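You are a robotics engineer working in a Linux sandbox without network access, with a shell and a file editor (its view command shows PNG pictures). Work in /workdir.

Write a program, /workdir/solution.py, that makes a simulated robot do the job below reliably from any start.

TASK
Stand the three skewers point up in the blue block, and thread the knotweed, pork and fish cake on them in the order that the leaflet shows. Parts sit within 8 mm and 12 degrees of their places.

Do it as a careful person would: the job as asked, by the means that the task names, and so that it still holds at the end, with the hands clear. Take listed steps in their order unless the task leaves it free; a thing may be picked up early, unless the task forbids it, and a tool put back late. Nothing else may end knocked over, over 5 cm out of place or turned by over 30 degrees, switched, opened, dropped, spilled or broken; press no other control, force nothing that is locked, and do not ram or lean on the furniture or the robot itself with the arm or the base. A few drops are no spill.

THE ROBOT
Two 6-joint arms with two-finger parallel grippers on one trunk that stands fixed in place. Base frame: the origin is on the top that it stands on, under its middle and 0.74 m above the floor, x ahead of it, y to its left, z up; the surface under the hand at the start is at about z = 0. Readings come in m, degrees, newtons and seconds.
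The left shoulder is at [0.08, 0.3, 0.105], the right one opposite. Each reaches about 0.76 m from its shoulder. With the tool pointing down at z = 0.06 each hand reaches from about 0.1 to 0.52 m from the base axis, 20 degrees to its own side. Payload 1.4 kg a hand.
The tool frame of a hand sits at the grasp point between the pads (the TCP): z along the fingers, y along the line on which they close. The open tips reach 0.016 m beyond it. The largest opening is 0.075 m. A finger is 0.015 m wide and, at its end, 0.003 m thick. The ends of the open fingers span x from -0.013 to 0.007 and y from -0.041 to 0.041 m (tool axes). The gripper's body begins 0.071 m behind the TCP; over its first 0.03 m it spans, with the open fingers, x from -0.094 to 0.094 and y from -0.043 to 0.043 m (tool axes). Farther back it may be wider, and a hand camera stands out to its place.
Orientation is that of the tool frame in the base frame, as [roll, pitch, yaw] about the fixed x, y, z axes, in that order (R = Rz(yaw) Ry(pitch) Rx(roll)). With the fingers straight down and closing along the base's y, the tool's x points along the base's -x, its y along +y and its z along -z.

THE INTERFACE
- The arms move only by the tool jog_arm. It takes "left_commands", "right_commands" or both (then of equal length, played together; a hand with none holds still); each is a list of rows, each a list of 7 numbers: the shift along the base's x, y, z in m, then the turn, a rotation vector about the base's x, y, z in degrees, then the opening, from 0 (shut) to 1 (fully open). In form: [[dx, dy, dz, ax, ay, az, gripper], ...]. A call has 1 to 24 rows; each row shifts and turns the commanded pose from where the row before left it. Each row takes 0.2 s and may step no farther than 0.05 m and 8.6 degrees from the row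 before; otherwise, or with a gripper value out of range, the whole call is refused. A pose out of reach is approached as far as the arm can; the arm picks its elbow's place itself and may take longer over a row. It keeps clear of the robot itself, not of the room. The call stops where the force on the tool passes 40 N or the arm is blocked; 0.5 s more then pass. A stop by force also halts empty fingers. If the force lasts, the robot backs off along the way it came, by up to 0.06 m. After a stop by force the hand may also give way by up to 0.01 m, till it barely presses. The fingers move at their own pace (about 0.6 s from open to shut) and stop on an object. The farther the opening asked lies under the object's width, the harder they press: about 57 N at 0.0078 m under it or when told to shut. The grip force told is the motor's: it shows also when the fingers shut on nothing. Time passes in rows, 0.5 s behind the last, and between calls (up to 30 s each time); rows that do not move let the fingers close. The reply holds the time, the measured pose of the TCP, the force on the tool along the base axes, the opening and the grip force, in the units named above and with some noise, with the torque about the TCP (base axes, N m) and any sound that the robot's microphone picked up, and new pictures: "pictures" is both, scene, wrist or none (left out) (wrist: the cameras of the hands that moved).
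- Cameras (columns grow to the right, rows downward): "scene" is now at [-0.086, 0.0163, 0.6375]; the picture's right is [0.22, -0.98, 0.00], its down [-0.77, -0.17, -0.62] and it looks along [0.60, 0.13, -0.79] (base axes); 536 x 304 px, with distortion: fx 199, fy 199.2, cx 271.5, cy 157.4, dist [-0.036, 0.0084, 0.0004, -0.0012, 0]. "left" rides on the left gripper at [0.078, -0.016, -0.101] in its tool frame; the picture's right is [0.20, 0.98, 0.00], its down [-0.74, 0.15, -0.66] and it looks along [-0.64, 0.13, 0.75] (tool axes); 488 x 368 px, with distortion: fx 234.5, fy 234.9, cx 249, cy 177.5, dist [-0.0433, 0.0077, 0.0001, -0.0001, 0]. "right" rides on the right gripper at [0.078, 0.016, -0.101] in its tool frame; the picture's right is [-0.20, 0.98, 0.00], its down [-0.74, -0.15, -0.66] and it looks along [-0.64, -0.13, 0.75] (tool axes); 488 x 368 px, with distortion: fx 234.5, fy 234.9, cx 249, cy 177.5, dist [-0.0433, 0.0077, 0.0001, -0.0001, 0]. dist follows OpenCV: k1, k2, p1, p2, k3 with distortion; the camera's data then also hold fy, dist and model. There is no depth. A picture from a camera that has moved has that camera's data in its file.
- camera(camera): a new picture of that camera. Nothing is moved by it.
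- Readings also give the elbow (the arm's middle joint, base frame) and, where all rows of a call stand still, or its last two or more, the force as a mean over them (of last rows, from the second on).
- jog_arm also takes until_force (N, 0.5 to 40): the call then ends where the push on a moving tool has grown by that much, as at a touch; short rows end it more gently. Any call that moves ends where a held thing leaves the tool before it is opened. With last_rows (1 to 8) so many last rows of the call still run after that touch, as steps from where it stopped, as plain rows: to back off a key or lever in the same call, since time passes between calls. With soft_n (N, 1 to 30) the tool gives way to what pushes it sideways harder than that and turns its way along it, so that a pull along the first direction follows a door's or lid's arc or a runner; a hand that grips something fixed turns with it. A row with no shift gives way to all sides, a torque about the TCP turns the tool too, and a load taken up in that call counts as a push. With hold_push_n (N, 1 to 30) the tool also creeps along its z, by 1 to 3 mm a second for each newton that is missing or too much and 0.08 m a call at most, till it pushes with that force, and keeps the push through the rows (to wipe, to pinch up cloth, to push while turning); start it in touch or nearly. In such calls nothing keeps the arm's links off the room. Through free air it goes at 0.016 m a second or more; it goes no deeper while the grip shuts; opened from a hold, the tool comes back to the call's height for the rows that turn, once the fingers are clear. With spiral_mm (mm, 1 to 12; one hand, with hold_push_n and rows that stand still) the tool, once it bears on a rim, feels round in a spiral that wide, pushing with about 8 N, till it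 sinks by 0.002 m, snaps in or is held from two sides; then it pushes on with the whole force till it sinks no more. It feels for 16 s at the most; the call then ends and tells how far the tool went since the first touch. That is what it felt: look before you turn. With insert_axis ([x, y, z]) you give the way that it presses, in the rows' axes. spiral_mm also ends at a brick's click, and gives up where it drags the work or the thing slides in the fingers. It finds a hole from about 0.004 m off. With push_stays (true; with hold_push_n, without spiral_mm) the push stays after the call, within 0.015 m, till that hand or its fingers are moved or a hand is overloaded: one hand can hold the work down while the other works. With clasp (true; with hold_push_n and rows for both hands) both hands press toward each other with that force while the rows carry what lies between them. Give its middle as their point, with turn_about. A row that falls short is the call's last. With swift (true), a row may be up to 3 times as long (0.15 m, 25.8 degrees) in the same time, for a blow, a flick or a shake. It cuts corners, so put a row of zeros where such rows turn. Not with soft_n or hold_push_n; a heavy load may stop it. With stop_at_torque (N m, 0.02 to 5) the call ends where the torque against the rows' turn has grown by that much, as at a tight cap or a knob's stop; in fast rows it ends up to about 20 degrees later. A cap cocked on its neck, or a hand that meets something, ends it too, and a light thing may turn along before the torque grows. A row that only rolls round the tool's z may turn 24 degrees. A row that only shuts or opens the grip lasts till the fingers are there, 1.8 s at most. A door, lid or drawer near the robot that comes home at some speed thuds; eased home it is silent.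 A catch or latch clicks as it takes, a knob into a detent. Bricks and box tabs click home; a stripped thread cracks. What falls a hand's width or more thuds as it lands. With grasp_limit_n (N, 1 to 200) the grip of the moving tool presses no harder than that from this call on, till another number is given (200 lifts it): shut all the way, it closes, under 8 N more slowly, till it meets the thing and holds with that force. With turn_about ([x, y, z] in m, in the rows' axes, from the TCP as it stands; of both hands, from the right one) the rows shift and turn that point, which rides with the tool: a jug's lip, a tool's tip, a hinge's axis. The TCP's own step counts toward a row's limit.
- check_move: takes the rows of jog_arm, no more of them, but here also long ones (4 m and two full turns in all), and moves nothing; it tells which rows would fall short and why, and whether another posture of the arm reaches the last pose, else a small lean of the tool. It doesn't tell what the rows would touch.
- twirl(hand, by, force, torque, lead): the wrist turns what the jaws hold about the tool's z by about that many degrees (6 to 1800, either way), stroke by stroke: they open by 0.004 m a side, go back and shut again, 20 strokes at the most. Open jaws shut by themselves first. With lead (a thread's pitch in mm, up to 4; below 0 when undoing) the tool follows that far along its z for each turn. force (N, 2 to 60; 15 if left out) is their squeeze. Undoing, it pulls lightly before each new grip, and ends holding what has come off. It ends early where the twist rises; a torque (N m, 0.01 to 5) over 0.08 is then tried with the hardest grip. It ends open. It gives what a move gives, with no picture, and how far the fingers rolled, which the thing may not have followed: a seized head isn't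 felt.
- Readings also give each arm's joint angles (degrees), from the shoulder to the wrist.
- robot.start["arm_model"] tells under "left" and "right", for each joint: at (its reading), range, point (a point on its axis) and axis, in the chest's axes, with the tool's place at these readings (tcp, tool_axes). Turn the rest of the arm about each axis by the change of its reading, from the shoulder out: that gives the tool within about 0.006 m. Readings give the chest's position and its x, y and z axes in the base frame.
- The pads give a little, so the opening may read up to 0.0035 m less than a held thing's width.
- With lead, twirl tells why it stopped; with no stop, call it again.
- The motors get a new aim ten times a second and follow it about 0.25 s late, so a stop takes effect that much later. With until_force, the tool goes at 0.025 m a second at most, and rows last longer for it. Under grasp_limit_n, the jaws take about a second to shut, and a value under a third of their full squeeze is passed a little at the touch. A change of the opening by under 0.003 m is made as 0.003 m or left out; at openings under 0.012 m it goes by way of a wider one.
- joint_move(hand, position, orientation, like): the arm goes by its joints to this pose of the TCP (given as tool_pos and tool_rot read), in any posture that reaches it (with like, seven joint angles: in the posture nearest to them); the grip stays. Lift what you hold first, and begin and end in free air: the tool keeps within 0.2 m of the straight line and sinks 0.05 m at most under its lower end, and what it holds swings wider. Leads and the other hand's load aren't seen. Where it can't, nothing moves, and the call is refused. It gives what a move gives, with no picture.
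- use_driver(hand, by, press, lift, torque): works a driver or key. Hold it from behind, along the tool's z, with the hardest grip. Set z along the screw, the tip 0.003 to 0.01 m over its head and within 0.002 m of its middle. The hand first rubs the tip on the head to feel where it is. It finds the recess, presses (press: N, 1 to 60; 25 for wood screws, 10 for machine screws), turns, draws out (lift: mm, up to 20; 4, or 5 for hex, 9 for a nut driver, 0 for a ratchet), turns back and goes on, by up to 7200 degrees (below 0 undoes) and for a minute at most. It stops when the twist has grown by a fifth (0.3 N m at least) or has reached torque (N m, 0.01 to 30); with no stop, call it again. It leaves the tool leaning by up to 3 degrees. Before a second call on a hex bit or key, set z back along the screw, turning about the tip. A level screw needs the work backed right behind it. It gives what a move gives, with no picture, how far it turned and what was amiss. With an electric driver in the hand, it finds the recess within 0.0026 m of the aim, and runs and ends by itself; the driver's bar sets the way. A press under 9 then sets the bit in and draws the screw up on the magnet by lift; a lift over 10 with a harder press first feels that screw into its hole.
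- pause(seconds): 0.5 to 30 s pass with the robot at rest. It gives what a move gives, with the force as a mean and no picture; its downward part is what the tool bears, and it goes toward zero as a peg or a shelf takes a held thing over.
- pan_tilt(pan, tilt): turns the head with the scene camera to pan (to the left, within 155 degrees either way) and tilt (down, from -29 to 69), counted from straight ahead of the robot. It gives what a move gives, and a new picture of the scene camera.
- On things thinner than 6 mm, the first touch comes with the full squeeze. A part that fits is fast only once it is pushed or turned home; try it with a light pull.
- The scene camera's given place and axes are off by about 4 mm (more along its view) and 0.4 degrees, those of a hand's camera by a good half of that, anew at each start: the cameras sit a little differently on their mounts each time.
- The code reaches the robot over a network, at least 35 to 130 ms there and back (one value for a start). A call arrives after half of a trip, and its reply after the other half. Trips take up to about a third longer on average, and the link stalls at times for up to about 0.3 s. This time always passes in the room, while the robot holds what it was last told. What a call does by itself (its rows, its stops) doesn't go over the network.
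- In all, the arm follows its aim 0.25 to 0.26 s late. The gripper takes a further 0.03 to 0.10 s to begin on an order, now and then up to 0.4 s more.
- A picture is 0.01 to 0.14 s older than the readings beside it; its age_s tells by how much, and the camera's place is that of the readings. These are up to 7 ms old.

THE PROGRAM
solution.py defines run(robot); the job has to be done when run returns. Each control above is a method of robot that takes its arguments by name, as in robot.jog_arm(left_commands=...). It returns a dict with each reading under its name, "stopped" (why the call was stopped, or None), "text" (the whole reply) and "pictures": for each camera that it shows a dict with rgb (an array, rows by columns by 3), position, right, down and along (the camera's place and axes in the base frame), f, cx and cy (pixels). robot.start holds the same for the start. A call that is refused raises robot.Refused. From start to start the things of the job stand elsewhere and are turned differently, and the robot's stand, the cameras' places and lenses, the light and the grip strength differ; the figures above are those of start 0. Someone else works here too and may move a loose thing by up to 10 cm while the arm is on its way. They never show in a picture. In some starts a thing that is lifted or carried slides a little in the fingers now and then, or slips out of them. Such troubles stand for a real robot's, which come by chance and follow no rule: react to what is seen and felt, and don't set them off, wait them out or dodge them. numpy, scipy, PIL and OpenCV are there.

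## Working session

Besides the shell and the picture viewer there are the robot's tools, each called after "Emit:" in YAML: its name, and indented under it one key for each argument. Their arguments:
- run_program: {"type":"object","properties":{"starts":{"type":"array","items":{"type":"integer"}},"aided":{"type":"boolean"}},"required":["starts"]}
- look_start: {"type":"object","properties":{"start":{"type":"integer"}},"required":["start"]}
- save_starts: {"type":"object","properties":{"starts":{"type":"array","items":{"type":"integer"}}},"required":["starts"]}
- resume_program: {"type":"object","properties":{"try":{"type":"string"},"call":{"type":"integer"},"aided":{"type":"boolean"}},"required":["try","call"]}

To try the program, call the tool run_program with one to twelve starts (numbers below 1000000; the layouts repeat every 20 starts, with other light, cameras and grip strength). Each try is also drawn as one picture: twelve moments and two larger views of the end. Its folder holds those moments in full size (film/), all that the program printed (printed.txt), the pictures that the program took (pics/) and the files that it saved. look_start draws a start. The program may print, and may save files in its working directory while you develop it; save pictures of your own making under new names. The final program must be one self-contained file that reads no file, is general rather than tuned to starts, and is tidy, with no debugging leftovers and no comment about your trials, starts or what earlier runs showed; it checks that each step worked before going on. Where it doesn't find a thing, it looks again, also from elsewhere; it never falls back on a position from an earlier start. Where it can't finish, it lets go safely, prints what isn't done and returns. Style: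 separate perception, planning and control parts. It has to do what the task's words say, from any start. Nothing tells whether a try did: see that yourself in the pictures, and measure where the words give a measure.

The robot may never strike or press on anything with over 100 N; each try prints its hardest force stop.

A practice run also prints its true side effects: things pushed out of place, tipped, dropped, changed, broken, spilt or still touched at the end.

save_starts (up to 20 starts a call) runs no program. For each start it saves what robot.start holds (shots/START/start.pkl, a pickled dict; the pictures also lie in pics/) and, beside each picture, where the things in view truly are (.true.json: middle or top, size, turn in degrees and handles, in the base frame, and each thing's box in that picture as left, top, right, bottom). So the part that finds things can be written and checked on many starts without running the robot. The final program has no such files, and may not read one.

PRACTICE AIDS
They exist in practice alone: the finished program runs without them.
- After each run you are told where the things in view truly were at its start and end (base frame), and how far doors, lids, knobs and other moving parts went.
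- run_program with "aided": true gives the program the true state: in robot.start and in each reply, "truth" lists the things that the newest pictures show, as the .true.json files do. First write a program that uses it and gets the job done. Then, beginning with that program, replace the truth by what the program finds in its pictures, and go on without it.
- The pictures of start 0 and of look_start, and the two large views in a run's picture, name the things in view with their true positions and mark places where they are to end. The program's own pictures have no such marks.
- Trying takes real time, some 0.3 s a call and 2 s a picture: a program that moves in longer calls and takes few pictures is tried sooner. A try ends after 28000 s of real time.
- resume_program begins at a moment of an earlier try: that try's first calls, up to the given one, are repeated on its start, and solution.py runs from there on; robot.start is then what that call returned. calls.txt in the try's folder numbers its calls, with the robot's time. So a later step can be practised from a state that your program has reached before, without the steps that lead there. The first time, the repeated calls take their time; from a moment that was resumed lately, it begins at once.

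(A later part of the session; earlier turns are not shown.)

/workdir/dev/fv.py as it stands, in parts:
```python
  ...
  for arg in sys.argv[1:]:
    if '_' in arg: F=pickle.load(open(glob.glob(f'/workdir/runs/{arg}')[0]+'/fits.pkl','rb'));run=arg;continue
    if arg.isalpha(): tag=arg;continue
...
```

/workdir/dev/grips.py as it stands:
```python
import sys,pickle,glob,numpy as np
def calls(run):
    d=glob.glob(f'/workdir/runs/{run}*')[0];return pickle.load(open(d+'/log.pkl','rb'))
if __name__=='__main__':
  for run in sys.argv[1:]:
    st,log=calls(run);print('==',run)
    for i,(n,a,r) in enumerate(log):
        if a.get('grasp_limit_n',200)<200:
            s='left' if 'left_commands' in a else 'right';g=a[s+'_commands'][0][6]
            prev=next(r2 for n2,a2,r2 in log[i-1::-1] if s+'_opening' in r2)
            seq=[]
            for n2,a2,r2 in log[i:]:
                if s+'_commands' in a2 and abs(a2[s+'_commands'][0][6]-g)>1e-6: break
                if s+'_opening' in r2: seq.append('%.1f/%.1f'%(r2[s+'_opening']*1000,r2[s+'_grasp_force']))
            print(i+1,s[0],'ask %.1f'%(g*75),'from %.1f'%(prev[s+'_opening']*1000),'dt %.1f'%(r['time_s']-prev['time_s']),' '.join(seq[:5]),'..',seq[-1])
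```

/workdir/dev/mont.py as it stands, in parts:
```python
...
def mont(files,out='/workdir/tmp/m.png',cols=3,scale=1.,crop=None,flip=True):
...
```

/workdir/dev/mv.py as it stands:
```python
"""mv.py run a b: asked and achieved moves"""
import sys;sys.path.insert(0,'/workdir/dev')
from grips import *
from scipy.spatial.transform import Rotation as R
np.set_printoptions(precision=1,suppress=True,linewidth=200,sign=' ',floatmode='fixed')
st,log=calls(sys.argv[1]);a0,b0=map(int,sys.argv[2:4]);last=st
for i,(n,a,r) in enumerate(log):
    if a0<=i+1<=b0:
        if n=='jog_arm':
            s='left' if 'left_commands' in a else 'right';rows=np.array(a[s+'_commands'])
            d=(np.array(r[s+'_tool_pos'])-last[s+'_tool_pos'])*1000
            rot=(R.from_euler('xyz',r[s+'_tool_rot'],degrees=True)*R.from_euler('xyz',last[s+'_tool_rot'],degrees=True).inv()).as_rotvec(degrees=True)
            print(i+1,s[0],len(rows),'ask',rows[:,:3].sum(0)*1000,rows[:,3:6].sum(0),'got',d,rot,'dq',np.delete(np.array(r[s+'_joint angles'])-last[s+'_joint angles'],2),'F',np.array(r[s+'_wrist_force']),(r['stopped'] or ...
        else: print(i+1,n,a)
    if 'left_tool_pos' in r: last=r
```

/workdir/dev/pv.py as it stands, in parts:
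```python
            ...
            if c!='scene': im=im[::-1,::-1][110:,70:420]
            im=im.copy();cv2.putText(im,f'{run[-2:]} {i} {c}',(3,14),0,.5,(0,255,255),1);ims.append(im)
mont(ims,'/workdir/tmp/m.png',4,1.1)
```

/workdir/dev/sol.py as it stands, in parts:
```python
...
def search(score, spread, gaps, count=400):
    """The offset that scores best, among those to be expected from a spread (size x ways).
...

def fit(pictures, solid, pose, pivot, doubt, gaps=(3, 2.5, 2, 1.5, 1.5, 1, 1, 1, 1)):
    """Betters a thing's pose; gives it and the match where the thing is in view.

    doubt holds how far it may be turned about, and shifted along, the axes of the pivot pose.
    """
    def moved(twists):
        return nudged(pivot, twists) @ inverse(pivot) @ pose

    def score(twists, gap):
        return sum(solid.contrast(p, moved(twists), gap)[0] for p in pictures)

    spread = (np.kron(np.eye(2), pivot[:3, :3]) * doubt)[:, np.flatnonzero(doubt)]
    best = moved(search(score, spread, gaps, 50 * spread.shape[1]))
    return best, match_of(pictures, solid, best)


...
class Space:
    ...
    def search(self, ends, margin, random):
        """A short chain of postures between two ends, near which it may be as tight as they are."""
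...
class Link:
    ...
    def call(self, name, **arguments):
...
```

View /workdir/tmp/m.png

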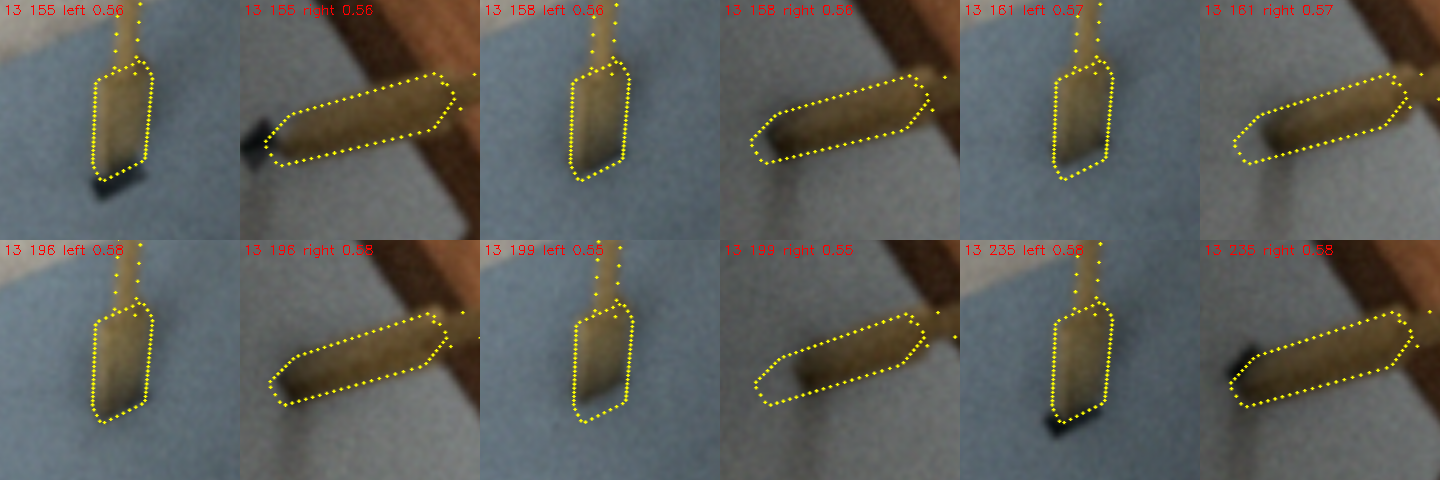

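```bash
cd /workdir && cat > dev/ins.py <<'E'
import sys,re
for d in sys.argv[1:]:
    print('==',d[-8:],end='')
    for l in open(d+'/notes.txt'):
        if 'held skewer' in l:
            v=list(map(float,re.search(r'block \[(.*?)\]',l)[1].split()));x=(v[0]+31)%62-31
            print(('%.1f,%.1f@%.0f'%(x,v[1],v[2]-40)) ,end=' ')
        elif 'SPIRAL' in l: print('SP',end=' ')
        elif 'PICK' in l and 'skewer' in l: print('\n',l.split()[0],l.split()[2][0],end=' ')
        elif 'Setback' in l and ('skewer' in l or 'block' in l): print('\n  X',l.split(':')[1][:24].strip(),end=' ')
    print()
E
python3 dev/ins.py runs/014_start*
```

```text
== _start10
 [44] l 1.2,-2.2@28 -1.3,-0.2@9 0.0,-0.4@5 0.2,-0.3@-10 -0.2,-0.7@-20 0.0,-0.3@-30 
 [86] l -0.4,-1.1@28 0.4,-0.2@7 0.1,0.0@4 -0.6,-0.4@-7 -0.5,-0.3@-15 -0.1,-0.8@-31 
 [129] l -0.7,-0.5@29 -0.7,-0.1@9 1.0,-0.5@3 -0.8,-0.5@4 0.9,-0.9@4 0.3,-1.9@1 SP 3.3,-4.7@2 -3.9,0.4@11 0.3,-0.1@8 1.3,0.3@5 0.0,-0.4@1 0.1,0.1@-8 -0.2,0.1@-17 0.5,-0.5@-29 
== _start11
 [50] l 2.0,-1.1@26 -2.1,-0.4@7 1.3,-0.8@3 0.1,-0.0@4 0.0,0.4@-9 0.0,-0.4@-17 0.4,-0.1@-30 
 [101] l 0.9,3.3@26 0.1,-1.2@8 0.8,0.5@8 0.6,-0.0@4 -0.1,-0.9@-5 0.3,-0.9@-4 0.6,3.7@14 0.4,-1.2@8 -0.1,-0.5@2 0.0,-0.6@-3 -0.2,-0.6@-12 -0.5,-0.3@-30 
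 [179] l 2.1,-1.4@27 1.4,0.1@5 -1.8,-0.7@4 1.6,1.2@6 1.1,0.2@3 -1.3,0.0@-8 -1.7,0.5@-20 -0.2,-0.0@-30 
== _start13
 [47] l -0.8,-1.4@26 -0.8,-1.8@8 -0.7,-0.4@4 0.5,1.0@2 -0.5,-1.1@7 0.7,0.2@-4 1.0,0.3@-10 0.1,-0.1@8 0.4,0.1@7 0.4,0.8@4 -0.9,-0.8@7 1.1,0.5@4 -0.9,0.1@-1 SP 2.5,1.5@-32 1.0,1.0@-26 1.1,0.5@-26 0.6,0.8@8 -0.6,-0.1@6 0.2,0.4@5 0.6,0.2@-4 0.8,0.3@-7 -0.5,-2.1@16 -1.3,1.2@9 1.9,-0.3@3 -1.0,0.5@2 0.0,0.0@7 0.1,0.2@-3 1.4,0.4@-9 -0.6,-0.5@10 0.1,-0.7@8 1.8,1.9@-0 1.6,0.9@4 0.9,-0.0@8 2.1,1.4@0 SP 3.2,3.2@-0 
  X the skewer does not go -1.6,4.1@27 0.4,0.9@8 -0.1,0.9@5 1.6,-0.4@3 -1.0,-0.9@4 0.5,0.1@-3 0.6,0.2@-3 -0.6,-1.4@10 0.4,-0.6@6 0.2,0.1@0 SP 1.3,0.0@-12 1.4,-0.0@-13 0.7,0.0@-24 -2.6,0.4@15 -0.5,-0.5@6 -1.3,0.5@4 0.5,0.1@3 1.6,0.4@-4 0.8,0.2@-5 -0.7,0.0@22 0.2,-0.1@5 1.0,0.0@-4 1.1,-0.2@-8 0.0,2.1@12 -0.5,-0.1@8 0.5,1.5@5 -0.4,-0.1@3 0.8,2.9@-1 SP 2.3,4.5@0 
  X the skewer does not go -4.0,-1.3@27 1.7,-0.0@8 -0.8,0.4@5 0.3,-0.3@4 0.4,-0.3@0 SP 1.4,1.5@-24 0.5,0.6@-23 0.6,0.1@-21 
  X the block is not where -2.4,2.5@25 0.5,0.3@9 -0.1,1.0@0 -0.3,-0.9@5 0.6,0.8@4 -0.5,-1.6@3 SP 0.8,0.3@-24 1.4,0.6@-25 -0.2,-0.4@-23 
  X the block is not where -1.9,2.1@24 -0.6,-0.1@6 -1.2,0.2@6 0.3,-0.5@2 -0.3,-0.8@1 SP 1.7,1.0@-12 1.3,1.2@-13 2.1,1.1@-26 -0.2,1.8@17 0.9,1.8@8 -0.3,1.0@7 0.4,1.6@5 0.1,0.7@0 0.3,1.0@-0 SP 0.7,0.3@-18 1.2,0.0@-17 1.1,-0.7@-24 -1.1,3.1@14 1.5,0.4@10 -0.4,0.8@0 -0.5,-0.3@7 1.1,-0.7@5 0.9,1.5@-1 SP 1.5,0.9@-30 1.2,0.7@-30 0.9,0.4@-30 
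 [602] l 1.9,1.3@28 -0.9,-0.6@8 -0.1,0.5@4 0.9,1.1@-6 0.9,0.0@-13 1.9,2.2@-30 
 [648] l -0.9,2.7@29 0.7,-2.0@6 0.5,0.5@8 0.3,0.5@4 1.4,0.1@-6 0.3,0.4@-19 0.4,0.2@-32 
== _start15
 [45] l 1.6,-1.2@30 -0.8,0.2@9 1.7,-0.4@4 -0.4,1.9@6 -0.2,-0.2@3 2.0,-1.4@2 SP 3.4,-4.3@-1 -0.5,1.1@9 -0.7,0.8@9 1.2,0.6@4 0.6,1.0@6 -0.5,-0.2@3 0.7,-2.2@-7 0.9,-0.9@-16 0.7,-2.0@-31 
 [133] l 0.5,0.3@28 -1.0,-0.7@6 0.5,-0.1@4 0.1,-0.1@-8 0.2,-0.2@-16 0.3,0.3@-29 
 [178] l 1.9,0.6@27 -2.0,0.1@7 1.4,0.4@4 -1.1,0.4@4 1.2,-0.0@4 -1.2,0.3@-6 0.1,-0.8@-21 -0.4,-0.1@-31 
  X no pork can be taken fo 
  X no pork can be taken fo 
  X no pork can be taken fo 
  X no pork can be taken fo 
== _start17
 [45] l 
  X the holder comes up wit 
 [62] l 1.5,0.1@30 0.5,-0.4@7 -0.1,-1.0@3 1.3,1.6@5 -1.6,-0.4@5 -0.4,-1.5@-9 0.3,-0.7@-15 0.2,-1.9@-32 
 [120] l 1.9,2.1@26 -3.2,2.5@4 1.6,-0.1@8 -0.9,2.8@0 0.9,-1.2@7 0.7,2.5@-1 SP 1.1,1.9@-5 3.4,1.8@-1 -4.1,2.6@13 2.0,-4.4@9 -2.9,2.6@3 2.6,-3.8@5 -1.2,2.0@3 1.3,2.5@-6 1.5,-1.4@0 0.4,-1.5@14 -1.0,2.5@5 1.0,-1.3@5 -1.3,2.5@8 0.9,-3.2@-1 -0.3,2.3@-1 SP 2.7,2.3@-0 -0.1,-1.6@14 -1.6,2.3@5 1.3,-0.8@6 -1.9,2.5@1 -0.7,2.5@4 3.5,-4.1@-2 SP 4.5,-4.1@0 3.5,-5.5@12 -0.5,2.5@8 -0.8,-2.0@2 -2.0,2.4@5 2.7,-2.5@7 -3.5,2.5@-4 -0.7,2.3@-18 -1.5,2.1@-32 
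 [329] l -1.0,0.7@29 -0.2,0.3@7 0.7,-0.3@6 -0.6,0.2@-2 -1.3,0.3@-1 SP 2.4,0.9@-34 1.4,0.7@-32 1.9,0.4@-36 
  X the block is not where 
== _start19
 [48] l 0.7,-0.2@29 -0.5,-0.8@7 0.8,0.0@5 -0.7,-0.9@3 0.2,0.7@4 0.3,0.1@-7 0.4,0.1@-18 0.3,0.4@-30 
 [109] l 0.4,-0.2@26 -0.8,0.0@10 0.6,0.4@1 0.7,-0.7@0 SP 0.8,-2.1@-1 0.6,0.7@8 0.5,0.7@9 0.3,0.5@5 -0.3,-0.6@-2 -0.1,-0.0@-10 -0.6,-0.9@13 0.8,-0.2@9 0.6,-0.1@4 -0.7,-0.4@-2 SP -1.4,-0.8@-14 -1.4,-0.8@-15 -0.6,-0.6@-18 -0.3,0.1@13 0.3,-0.6@8 1.6,0.3@5 -0.4,-0.8@3 1.4,0.0@4 -0.4,-0.4@-2 SP -0.8,-1.1@-16 -1.0,-0.6@-16 -1.2,-0.7@-18 0.2,-0.8@17 0.6,0.4@8 -0.8,-0.4@3 0.7,1.7@5 0.0,0.2@5 0.4,0.8@-1 SP -0.3,-0.6@-30 -0.2,0.0@-31 -0.1,0.1@-31 
 [287] l 2.1,0.1@26 -0.6,-0.6@8 0.8,-0.7@5 -0.5,-0.5@5 0.0,-0.1@4 -0.8,0.3@-8 -1.0,0.2@-17 -0.7,-0.1@-30 
  X the block is not where 
  X no pork can be taken fo 
  X no pork can be taken fo 
  X no pork can be taken fo 
== 4_start3
 [44] l 0.9,-2.4@31 0.2,-1.1@8 -0.2,0.1@3 0.4,0.0@-6 0.1,0.2@-16 0.1,-1.1@-31 
 [89] l 0.1,-0.0@28 -1.4,-1.1@8 2.0,-0.7@5 0.7,-1.3@1 -0.9,0.6@7 0.4,0.3@-7 0.8,0.1@-18 0.4,-1.2@-31 
 [148] l 1.9,-0.6@28 -0.4,-1.0@11 0.9,-0.1@4 0.4,0.6@5 -0.2,-1.1@3 -1.1,1.2@0 SP 0.8,0.3@1 -3.8,6.7@11 0.3,0.8@8 1.1,0.2@6 -1.0,-1.4@3 0.4,0.6@5 0.5,-1.1@-2 0.9,-1.1@-10 -1.6,1.2@11 -0.7,-0.2@6 0.5,-0.3@5 0.8,-0.8@-2 SP 0.9,-0.7@-30 0.1,-0.5@-21 0.8,-0.7@-28 
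  X the block is not where 
== 4_start4
 [44] r -0.8,1.8@26 2.9,-0.7@7 0.1,0.7@5 -1.5,0.4@2 1.1,-0.2@3 0.1,-0.8@1 SP 0.5,-0.5@-30 0.5,-0.4@-28 0.4,-0.3@-30 
 [106] l 2.4,-1.9@27 0.1,-0.4@6 0.0,-0.9@-6 -0.3,0.1@-18 -0.8,0.5@-29 
 [146] l 1.9,0.4@30 -0.8,-0.6@4 1.4,0.6@4 1.1,0.2@7 0.3,-0.4@4 0.2,0.1@-11 0.0,-0.0@-16 -0.1,-0.2@-30 
```

```bash
cd /workdir && awk -F'[][]' '$2>=118 && $2<=175' runs/014_start17/notes.txt | cut -c1-150 | head -14; python3 dev/fv.py 014_start17 held 130-185
```

```text
[120]   stand m 0.66 tip [  0.3   0.  157.8]
[120] PICK left skewer [237.4 146.8   6. ] tilt 15 az 19 rating 0.0315 open 0.026 m 1.00
[123]   stand m 0.75 tip [ -5.2   0.8 155.8]
[128]   grasped 0.0027 57.9
[131]   risen False m 0.19
[135]   watcher [277.7   4.8  97. ] tilt 28 az 74 dist 211 worker tilt 15 az -125 down to 118
[137]   held skewer m 0.51 tool [ 26.3   0.7 106.7] ang -14.1 block [-60.1   2.1  65.6] lean [-0.1  1.3] spin 3.7 F [-0.6, -0.8, 0.4] op 0.0027 58.0
[143]   held skewer m 0.48 tool [ 29.5  -1.4 108.8] ang -13.6 block [-65.2   2.5  44.5] lean [0.8 0.6] spin -0.2 F [-0.1, -0.3, -0.1] op 0.0027 58.1
[149]   held skewer m 0.48 tool [ 27.4   0.4 104.4] ang -16.0 block [-60.4  -0.1  48. ] lean [ 0.1 -2.8] spin -1.4 F [-0.4, 0.6, -0.6] op 0.0027 58.4
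[155]   held skewer m 0.49 tool [ 31.1  -0.2 107.9] ang -15.6 block [-62.9   2.8  40.1] lean [-0.4  0.3] spin -0.1 F [-0.4, -0.5, 0.6] op 0.0027 57.8
[161]   held skewer m 0.49 tool [ 28.4  -0.3 105.9] ang -15.9 block [-61.1  -1.2  46.6] lean [ 0.2 -0.5] spin -1.1 F [0.7, -1.0, 0.8] op 0.0027 57.9
[168]   held skewer m 0.47 tool [ 31.2  -1.1 104.4] ang -15.6 block [-61.3   2.5  39.2] lean [-0.9  0.5] spin 0.4 F [0.2, -0.9, 3.4] op 0.0027 58.3
[168]   SPIRAL
[171]   held skewer m 0.47 tool [ 32.9  -1.9 107.3] ang -15.6 block [-60.9   1.9  35.1] lean [-0.8  1. ] spin 4.0 F [0.6, 0.8, 8.1] op 0.0027 58.0
```

View /workdir/tmp/m.png

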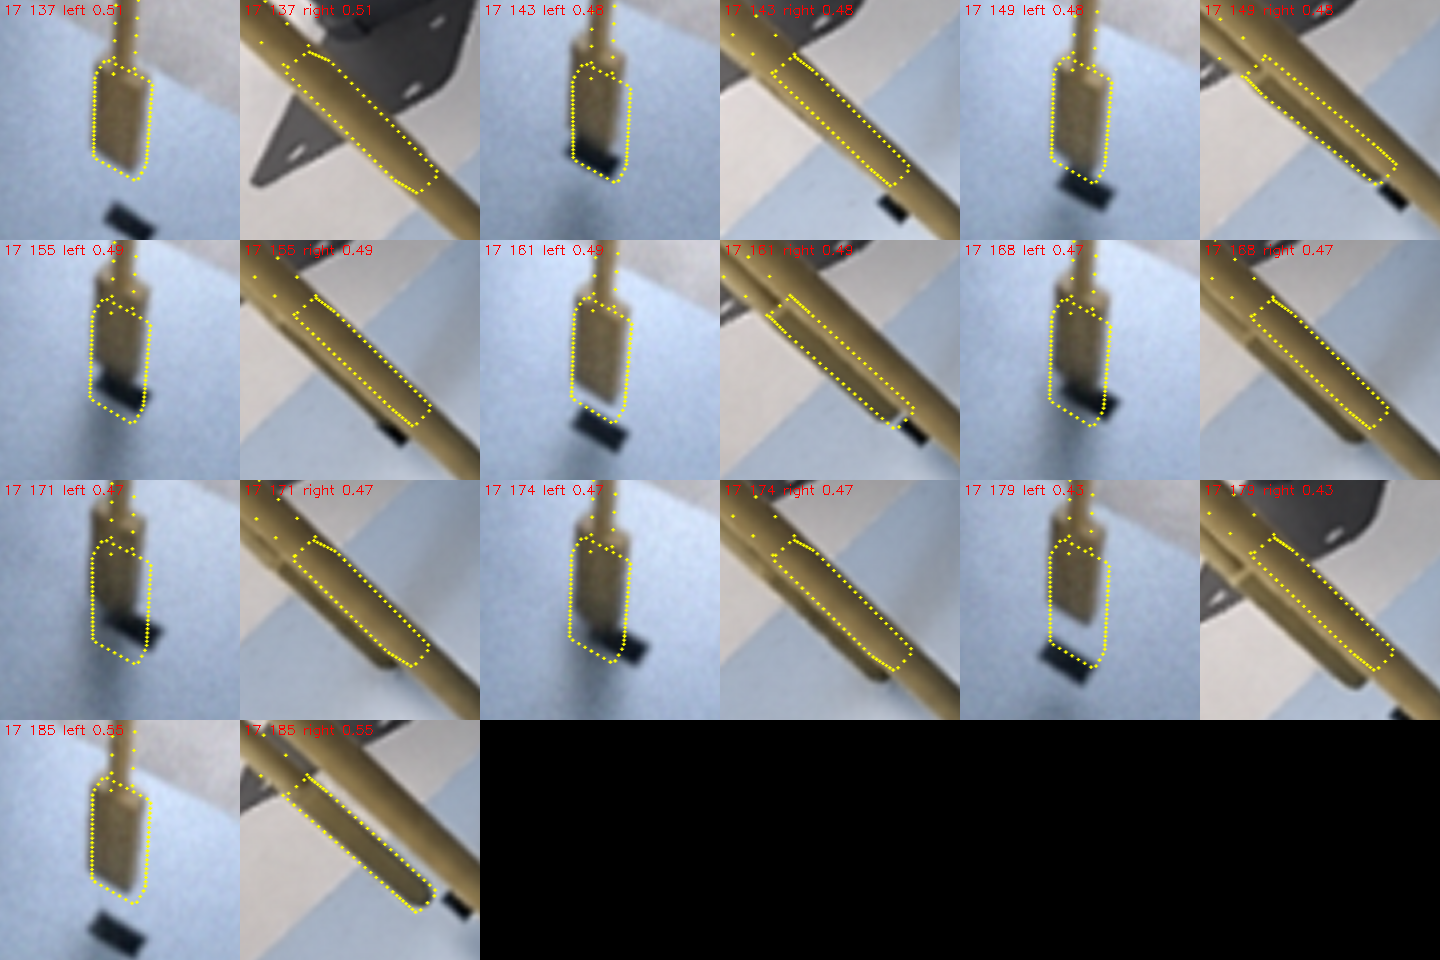

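```bash
cd /workdir && grep -H astray runs/014_start*/notes.txt | sed 's/runs.014_//; s/.notes.txt//' | tr '\n' ';'; echo; cat > dev/full.py <<'E'
"""full.py run call... : whole pictures"""
import sys,pickle,glob,cv2,numpy as np
sys.path.insert(0,'/workdir/dev')
from mont import mont
ims=[]
for arg in sys.argv[1:]:
    if '_' in arg: s,L=pickle.load(open(glob.glob(f'/workdir/runs/{arg}')[0]+'/log.pkl','rb'));run=arg;continue
    a,_,b=arg.partition('-')
    for i in range(int(a),int(b or a)+1):
        for c,d in L[i-1][2].get('pictures',{}).items():
            im=d['rgb'][...,::-1]
            if c!='scene': im=im[::-1,::-1]
            im=im.copy();cv2.putText(im,f'{run[-2:]} {i} {c}',(3,18),0,.7,(0,255,255),2);ims.append(im)
mont(ims,'/workdir/tmp/m.png',4,.8)
E
python3 dev/full.py 014_start10 401 014_start11 37 117 361 014_start13 933 1098 1145 014_start15 316 014_start17 702 014_start19 346 409 848 014_start3 471 014_start13 421 470
```

```text
start10:[400]   astray left ['holder'];start11:[37]   astray left ['holder'];start11:[117]   astray right ['holder'];start11:[361]   astray right ['holder'];start13:[421]   astray left ['block'];start13:[470]   astray left ['block'];start13:[933]   astray right ['holder'];start13:[1098]   astray left ['holder'];start13:[1145]   astray right ['holder'];start15:[316]   astray right ['holder'];start17:[701]   astray left ['block'];start19:[346]   astray right ['holder'];start19:[409]   astray right ['holder'];start19:[848]   astray right ['block'];start3:[471]   astray left ['block'];
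```

View /workdir/tmp/m.png

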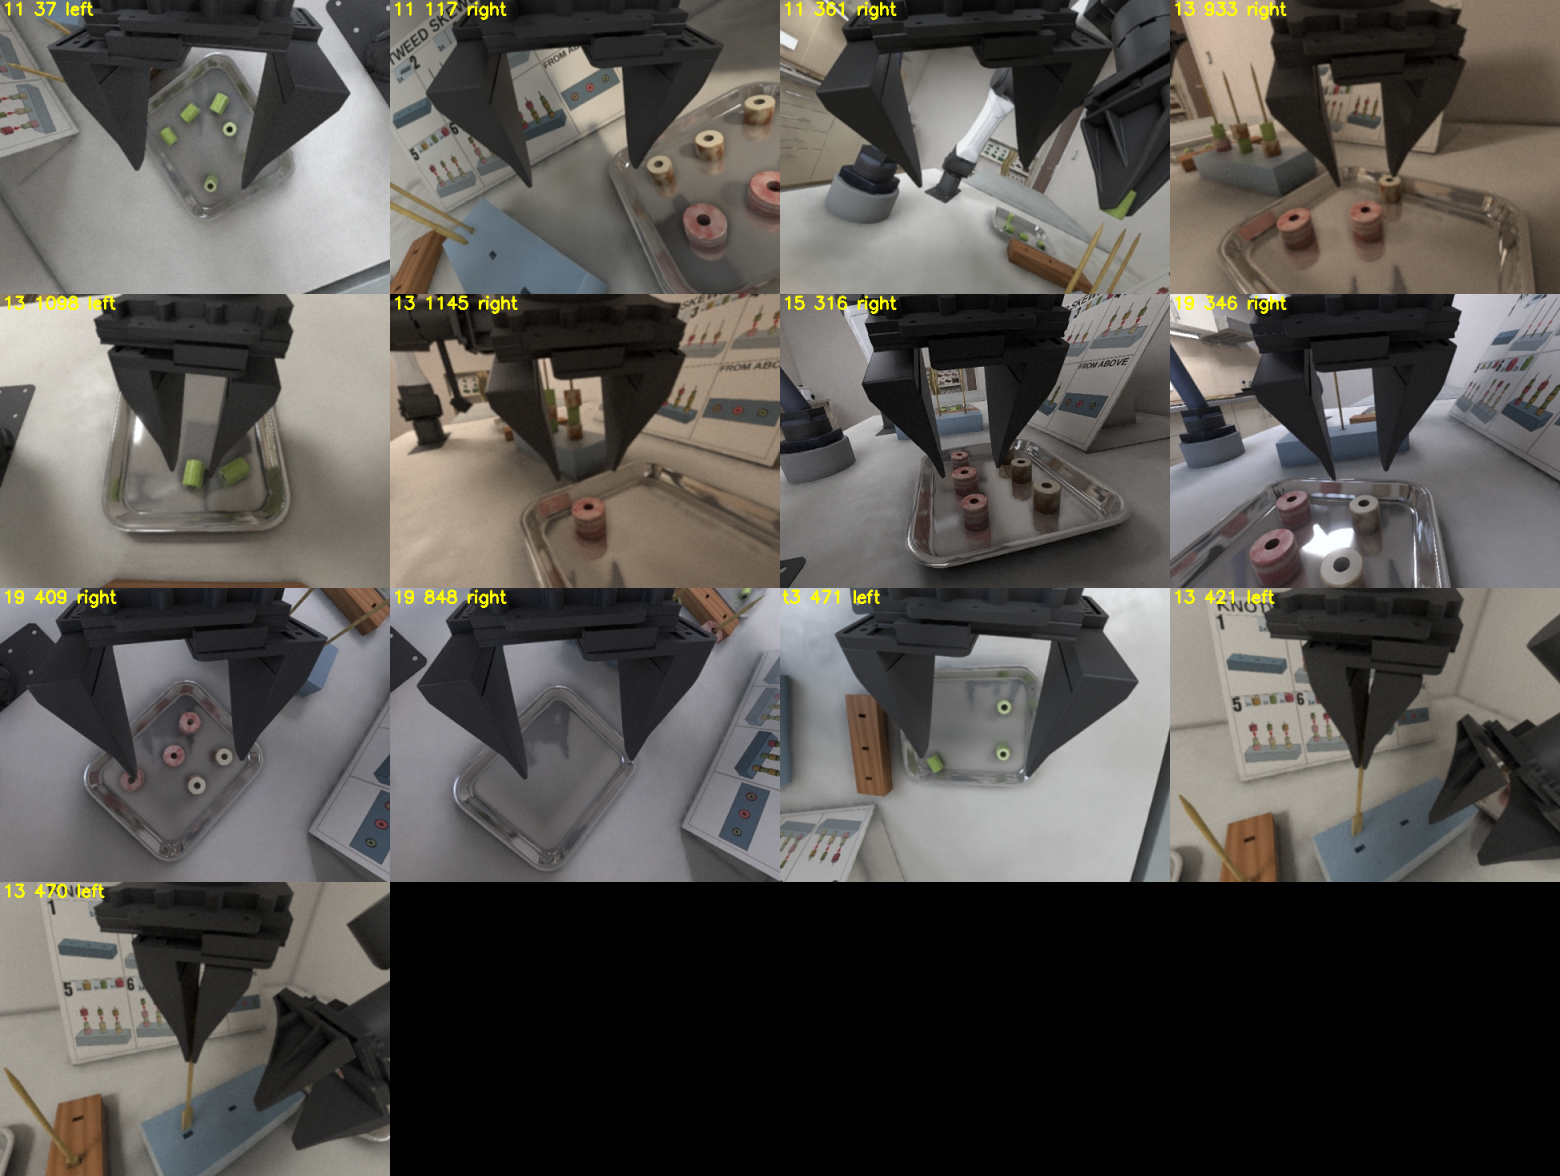

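```bash
cd /workdir && grep -H risen runs/014_start*/notes.txt | sed 's/runs.014_//; s/.notes.txt//; s/  *risen//' | tr '\n' ';'; echo; cat > dev/tr.py <<'E'
"""tr.py run name a b: true places of a kind of thing"""
import sys;sys.path.insert(0,'/workdir/dev')
from grips import *
st,log=calls(sys.argv[1]);a0,b0=map(int,sys.argv[3:5]);seen=set()
for i,(n,a,r) in enumerate(log):
    for t in r.get('truth',[]):
        if sys.argv[2] in t['name'] and 'tray' not in t['name'].replace(sys.argv[2],''):
            k=(tuple(t['centre']),t['yaw'],t['tilt'])
            if k not in seen and a0<=i+1<=b0: print(i+1,t['name'][:8],*k)
            if i+1>=a0-30: seen.add(k)
E
python3 dev/tr.py 014_start17 holder 40 70; python3 dev/mv.py 014_start17 52 60;  echo; awk -F'[][]' '$2>=340 && $2<=356 || $2>=640 && $2<=652' runs/014_start17/notes.txt | cut -c1-150; python3 dev/mv.py 014_start17 349 353; python3 dev/mv.py 014_start17 645 651; echo; awk -F'[][]' '$2>=235 && $2<=253' runs/014_start15/notes.txt | cut -c1-150; python3 dev/mv.py 014_start15 245 253
```

```text
start10:[55] False m 0.30;start10:[100] False m 0.28;start10:[143] False m 0.01;start11:[64] False m 0.30;start11:[111] False m 0.04;start11:[193] False m 0.32;start13:[60] False m 0.20;start13:[617] False m 0.28;start13:[658] False m 0.27;start15:[56] False m 0.21;start15:[147] False m 0.10;start15:[191] False m 0.43;start17:[56] True m 0.35;start17:[75] False m 0.21;start17:[131] False m 0.19;start17:[343] False m 0.34;start19:[61] False m 0.27;start19:[123] False m 0.29;start19:[298] False m 0.33;start3:[58] False m 0.26;start3:[101] False m 0.31;start3:[159] False m 0.30;start4:[56] False m 0.30;start4:[121] False m 0.27;start4:[158] False m 0.15;
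52 l 2 ask [ 0.5 -0.0 -1.1] [-0.1  0.5 -0.1] got [ 0.3  0.4 -1.6] [-0.0  0.5 -0.1] dq [-0.3  0.4 -0.1  0.1 -0.3 -0.2] F [-0.6  0.9 -0.6] 
53 l 2 ask [ 0.0  0.0  0.0] [ 0.0  0.0  0.0] got [-0.1 -0.3 -0.2] [ 0.1  0.0  0.0] dq [ 0.1  0.1  0.0  0.0  0.0  0.0] F [ 0.1 -0.1  0.7] 
54 l 2 ask [ 3.6 -0.9  3.5] [ 0.0  2.1 -0.0] got [ 3.8 -0.3  2.8] [-0.1  2.1 -0.0] dq [-1.2  2.3 -2.8  2.1 -1.3 -0.9] F [-1.1  0.8 -0.5] 
55 l 7 ask [ 0.3 -0.7 23.7] [ 0.1 -0.1  0.0] got [ 0.6 -0.7 23.7] [ 0.1 -0.1 -0.1] dq [ 0.2  0.1 -5.6  5.4  0.1  0.0] F [-0.5  0.2  0.8] 
56 camera {'camera': 'left'}
57 l 10 ask [ -0.7   0.1 -26.0] [-0.0 -0.0  0.1] got [ -0.2   0.1 -24.4] [ 0.0  0.0  0.0] dq [ 0.0  0.0  5.6 -5.5  0.0  0.0] F [ 0.5 -0.4  0.9] 
58 l 2 ask [ 0.0  0.0  0.0] [ 0.0  0.0  0.0] got [-0.3 -0.4  0.0] [ 0.0  0.0  0.0] dq [ 0.1  0.0  0.0  0.0  0.0  0.1] F [ 0.0  0.2  0.4] 
59 l 12 ask [-2.4  0.6 71.4] [-0.2 -2.2  0.1] got [-2.9  0.8 70.0] [-0.4 -1.9  0.1] dq [  0.6  -0.9 -15.1  14.3   0.8   0.5] F [ 0.0 -0.5 -0.6] 
60 l 12 ask [   8.3  241.0   25.9] [ 1.8 -5.5 -0.0] got [   8.7  240.6   27.5] [ 2.6 -5.9 -0.1] dq [-55.7  -8.7   1.9  -2.7 -12.1 -54.6] F [ 1.5 -0.2  0.7] 

[340]   grasped 0.0027 57.9
[343]   risen False m 0.34
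[347] TEXT right hand out of reach, approached as far as the arm can: row 6 (row 6: the arm would meet the robot's body; short by 0.01 m and 3.0 degre
[348] TEXT right hand out of reach, approached as far as the arm can: row 1 (row 1: the arm would meet the robot's body; short by 0.019 m and 5.0 degr
[349] TEXT right hand out of reach, approached as far as the arm can: row 1 (row 1: the arm would meet the robot's body; short by 0.004 m and 6.0 degr
[350] TEXT right hand out of reach, approached as far as the arm can: row 1 (row 1: the arm would meet the robot's body; short by 0.006 m and 6.0 degr
[351] TEXT right hand out of reach, approached as far as the arm can: row 1 (row 1: the arm would meet the robot's body; short by 0.006 m and 6.0 degr
[352] TEXT right hand out of reach, approached as far as the arm can: row 1 (row 1: the arm would meet the robot's body; short by 0.006 m and 6.0 degr
[352] PRINT Setback: the right arm does not get to its goal.
[352] TAKE STOCK
[640]   stack True m 0.87 [-61.1   0.4  97.2]
[640] PICK left knotweed [254.4 305.5  10. ] tilt 20 az 127 rating 0.0074 open 0.03 m 0.61
[651] PRINT Setback: the fingers do not get down to the knotweed.
[651] TAKE STOCK
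349 r 13 ask [-81.9  50.6   0.5] [ 41.2  49.9 -26.3] got [ 0.0 -0.3 -0.1] [ 0.3  0.1  0.0] dq [-0.1 -0.3  0.1 -0.1 -0.1  0.0] F [ 1.8  0.3  5.1] 
350 r 12 ask [-81.9  50.9   0.6] [ 34.6  52.0 -29.7] got [ 0.0  0.0  0.0] [-0.1  0.0 -0.1] dq [ 0.0  0.0  0.0  0.0  0.0  0.0] F [ 0.8  0.9  4.1] 
351 r 15 ask [-94.4  40.7  20.6] [ 36.4  65.0 -44.3] got [ 0.0  0.0  0.0] [ 0.1 -0.0  0.1] dq [ 0.0  0.0  0.0  0.0  0.0  0.0] F [ 1.7  0.5  3.5] 
352 r 15 ask [-94.4  40.7  20.6] [ 36.3  65.1 -44.3] got [ 0.0  0.0  0.0] [ 0.0  0.0  0.0] dq [ 0.0  0.0  0.0  0.0  0.0  0.0] F [ 2.2  0.6  5.0] 
353 l 21 ask [  64.4  430.3   33.2] [-0.1 -3.2 85.2] got [  65.9  429.0   32.9] [ 0.2 -3.9 85.2] dq [-85.2 -32.2  27.8   1.2   1.3  -0.4] F [ 1.5  1.0  1.7] 
645 l 2 ask [ 0.7  0.0 -1.3] [-0.1  0.2 -0.7] got [-0.7 -1.1 -2.7] [-0.4  0.8 -0.8] dq [ 0.2  1.3 -0.1  0.0  0.0 -0.7] F [-0.9 -1.1  0.0] 
646 l 2 ask [ 1.4  0.5  1.4] [ 0.3 -0.6 -0.1] got [ 1.3  1.2  1.6] [ 0.4 -0.7 -0.3] dq [-0.2 -0.2 -0.2 -0.2  0.0 -0.4] F [ 1.3 -0.1  0.0] 
647 l 6 ask [ -1.0  -0.6 -33.3] [-0.2  0.1  0.4] got [  1.3   0.8 -29.6] [ 0.1 -0.5  0.6] dq [-0.1  3.3  5.3 -9.3 -0.2  0.5] F [ 0.0  0.2  5.4] 
648 l 2 ask [-2.2 -1.1 -3.7] [-0.3  0.6 -0.1] got [ 0.0 -0.5 -0.1] [-0.1  0.0 -0.1] dq [ 0.2  0.0  0.1 -0.1  0.0 -0.1] F [-0.3  1.4  5.6] 
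649 l 2 ask [-2.2 -0.8 -3.6] [-0.2  0.6 -0.0] got [ 1.2 -1.6 -0.4] [-1.2 -0.5  0.0] dq [-0.5  0.8  0.1 -0.4 -1.3 -0.3] F [-0.9  1.7  8.2] 
650 l 8 ask [-2.0  1.3 42.0] [ 1.0  1.0 -0.0] got [-10.4   0.7  30.8] [ 1.8  3.1 -0.3] dq [ 0.5 -5.0 -5.9 12.5  3.2  0.1] F [-1.2 -2.5 -0.1] 
651 l 3 ask [  8.5   0.0  11.2] [-0.7 -2.1  0.1] got [ 8.4 -0.5 10.5] [-0.6 -1.9  0.1] dq [ 0.5 -0.2 -1.7  0.4 -1.5  0.5] F [ 0.1  1.1 -2.4] 

[235]   held skewer m 0.52 tool [ 25.2   0.5 108.3] ang -15.2 block [-62.4  -0.1   8.8] lean [ 1.  -0.4] spin 2.3 F [0.6, 0.1, 0.4] op 0.0026 53.5
[240]   stand m 0.77 tip [-61.8  -3.  157.8]
[240] PICK right pork [230.3 -96.7  12. ] tilt 30 az 108 rating 0.0169 open 0.039 m 0.79
[251] STOP stopped in row 2 (right hand): the force on the tool passed its limit at 40 N (the readings are from after the stop); the commanded pose is
[251]   grasped 0.0218 0.0
[253] PRINT Setback: the fingers have missed the pork.
[253] TAKE STOCK
245 r 2 ask [-0.1  0.8 -2.0] [-0.2  0.0 -0.2] got [-0.4  0.8 -2.7] [-0.2  0.1 -0.4] dq [ 0.3  0.2  0.4 -0.8  0.4  0.9] F [ 1.0 -0.1 -0.1] 
246 r 2 ask [-0.5  0.6  0.7] [ 0.0 -0.0  0.4] got [-1.0  0.5 -0.1] [-0.0  0.1 -0.0] dq [ 0.3  0.0  0.0  0.0  0.0  0.2] F [-0.6 -0.2 -0.3] 
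247 r 2 ask [ 0.5  0.1  0.8] [ 0.0 -0.1  0.5] got [ 0.5 -0.4 -0.4] [-0.1 -0.0  0.5] dq [-0.2  0.2 -0.1  0.2 -0.1 -0.7] F [-0.7  0.2 -0.5] 
248 r 5 ask [  0.2   0.5 -31.7] [ 0.1 -0.1 -0.1] got [  1.2   0.6 -29.9] [ 0.2 -0.6 -0.1] dq [ 0.1  2.5  5.2 -8.2  0.2  0.0] F [-0.4 -1.2  0.2] 
249 r 2 ask [-1.3  0.0 -1.9] [-0.1  0.5 -0.0] got [-1.8 -0.7 -2.7] [-0.1  0.5  0.0] dq [ 0.0  0.3  0.4 -0.2 -0.3  0.0] F [ 0.4  0.8  0.7] 
250 r 2 ask [ 0.6  0.6  0.8] [ 0.0 -0.0 -0.1] got [-0.1  0.1  0.0] [-0.0  0.0  0.1] dq [ 0.0  0.0 -0.1  0.0  0.0  0.0] F [-0.3 -0.9 -0.4] 
251 r 2 ask [ 0.0  0.0  0.0] [ 0.0  0.0  0.0] got [ 1.9  2.4  4.7] [ 0.7 -0.4 -0.2] dq [-0.1 -0.5 -0.4  0.2 -0.2  0.2] F [-0.2 -0.3  1.8] ght hand): the force on the tool passed 
252 r 2 ask [ 0.0  0.0  0.0] [ 0.0  0.0  0.0] got [-0.8 -0.7 -2.8] [-0.4  0.5 -0.0] dq [ 0.0  0.6 -0.1  0.0  0.0  0.0] F [ 0.4 -0.6 -0.8] 
253 r 8 ask [ 0.2 -1.6 44.0] [-0.3 -0.2  0.0] got [-1.4 -2.5 41.5] [-0.5 -0.0  0.3] dq [ 0.0 -3.6 -7.0 11.2  0.3 -0.4] F [-1.7 -2.4 -2.7] 
```

```bash
cd /workdir && python3 dev/mv.py 014_start17 344 348; python3 - <<'E'
import sys;sys.path.insert(0,'/workdir/dev')
from grips import *
st,log=calls('014_start17')
for i in (345,346,347,348):
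    r=log[i-1][2];print(i,r['right_tool_pos'],r['right_tool_rot'],r['right_joint angles'],r['right_wrist_force'],r['left_tool_pos'])
print([l for l in log[346][2]['text'].split('\n') if 'reach' in l])
E
python3 dev/tr.py 014_start17 knotweed 636 654;  python3 dev/full.py 014_start17 56 75 131 642-644 014_start15 242-244; ls runs/014_start17/film
```

```text
344 l 8 ask [-2.7  2.2 47.6] [-1.2 -1.7  0.0] got [-2.3  1.6 48.0] [-1.1 -1.5  0.3] dq [  0.5  -0.3 -10.8   9.0   0.5   0.8] F [-0.6  1.5 -2.2] 
345 l 10 ask [  43.9 -196.6  -11.5] [  3.2   2.9  34.9] got [  43.7 -195.1  -10.5] [  2.7   3.5  34.8] dq [ 14.8  40.5 -38.4  -6.8  10.8  49.4] F [-1.9  4.3 -3.4] 
346 r 24 ask [-25.5  96.7 -69.0] [-77.7  42.2 115.1] got [-27.1  95.8 -67.3] [-79.8  13.6 119.5] dq [ 75.7 -20.6  50.8 -18.1  50.4 -66.9] F [ 0.1 -0.9 -0.3] 
347 r 8 ask [-57.5 107.5 -62.4] [-13.3   7.7  41.8] got [-35.2  89.2 -39.7] [-12.2   4.5  32.8] dq [ 23.5   5.5   5.9 -10.2  -2.0 -14.7] F [ 2.4  0.4  5.2] 
348 r 3 ask [-20.7  19.3 -24.5] [-2.3  4.2  8.6] got [ 0.0  0.0  0.0] [ 0.0  0.0  0.0] dq [ 0.0  0.0  0.0  0.0  0.0  0.0] F [ 2.3  0.2  5.1] 
345 [0.2808, -0.3492, 0.2059] [-177.4, 14.7, 175.9] [-10.7, -11.1, 0.0, 95.1, 81.1, 90.9, -6.4] [0.2, 0.3, 0.6] [0.2226, -0.0447, 0.1719]
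346 [0.2537, -0.2534, 0.1386] [-156.4, -47.0, -53.5] [65.0, -31.7, 0.0, 145.9, 63.0, 141.3, -73.3] [0.1, -0.9, -0.3] [0.2226, -0.0449, 0.1722]
347 [0.2185, -0.1642, 0.0989] [-175.3, -49.2, -6.4] [88.5, -26.2, 0.0, 151.8, 52.8, 139.3, -88.0] [2.4, 0.4, 5.2] [0.2226, -0.0449, 0.1722]
348 [0.2185, -0.1642, 0.0989] [-175.3, -49.2, -6.4] [88.5, -26.2, 0.0, 151.8, 52.8, 139.3, -88.0] [2.3, 0.2, 5.1] [0.2226, -0.0449, 0.1722]
["right hand out of reach, approached as far as the arm can: row 6 (row 6: the arm would meet the robot's body; short by 0.01 m and 3.0 degrees)"]
649 knotweed (0.175, 0.328, 0.013) -92.0 0
649 knotweed (0.196, 0.285, 0.01) 171.0 90
649 knotweed (0.254, 0.301, 0.01) -138.0 90
650 knotweed (0.196, 0.285, 0.01) 170.0 90
650 knotweed (0.252, 0.301, 0.01) -141.0 90
00_0s.png
01_43s.png
02_105s.png
03_142s.png
04_228s.png
05_361s.png
06_568s.png
07_742s.png
08_916s.png
09_1030s.png
10_1237s.png
11_1406s.png
```

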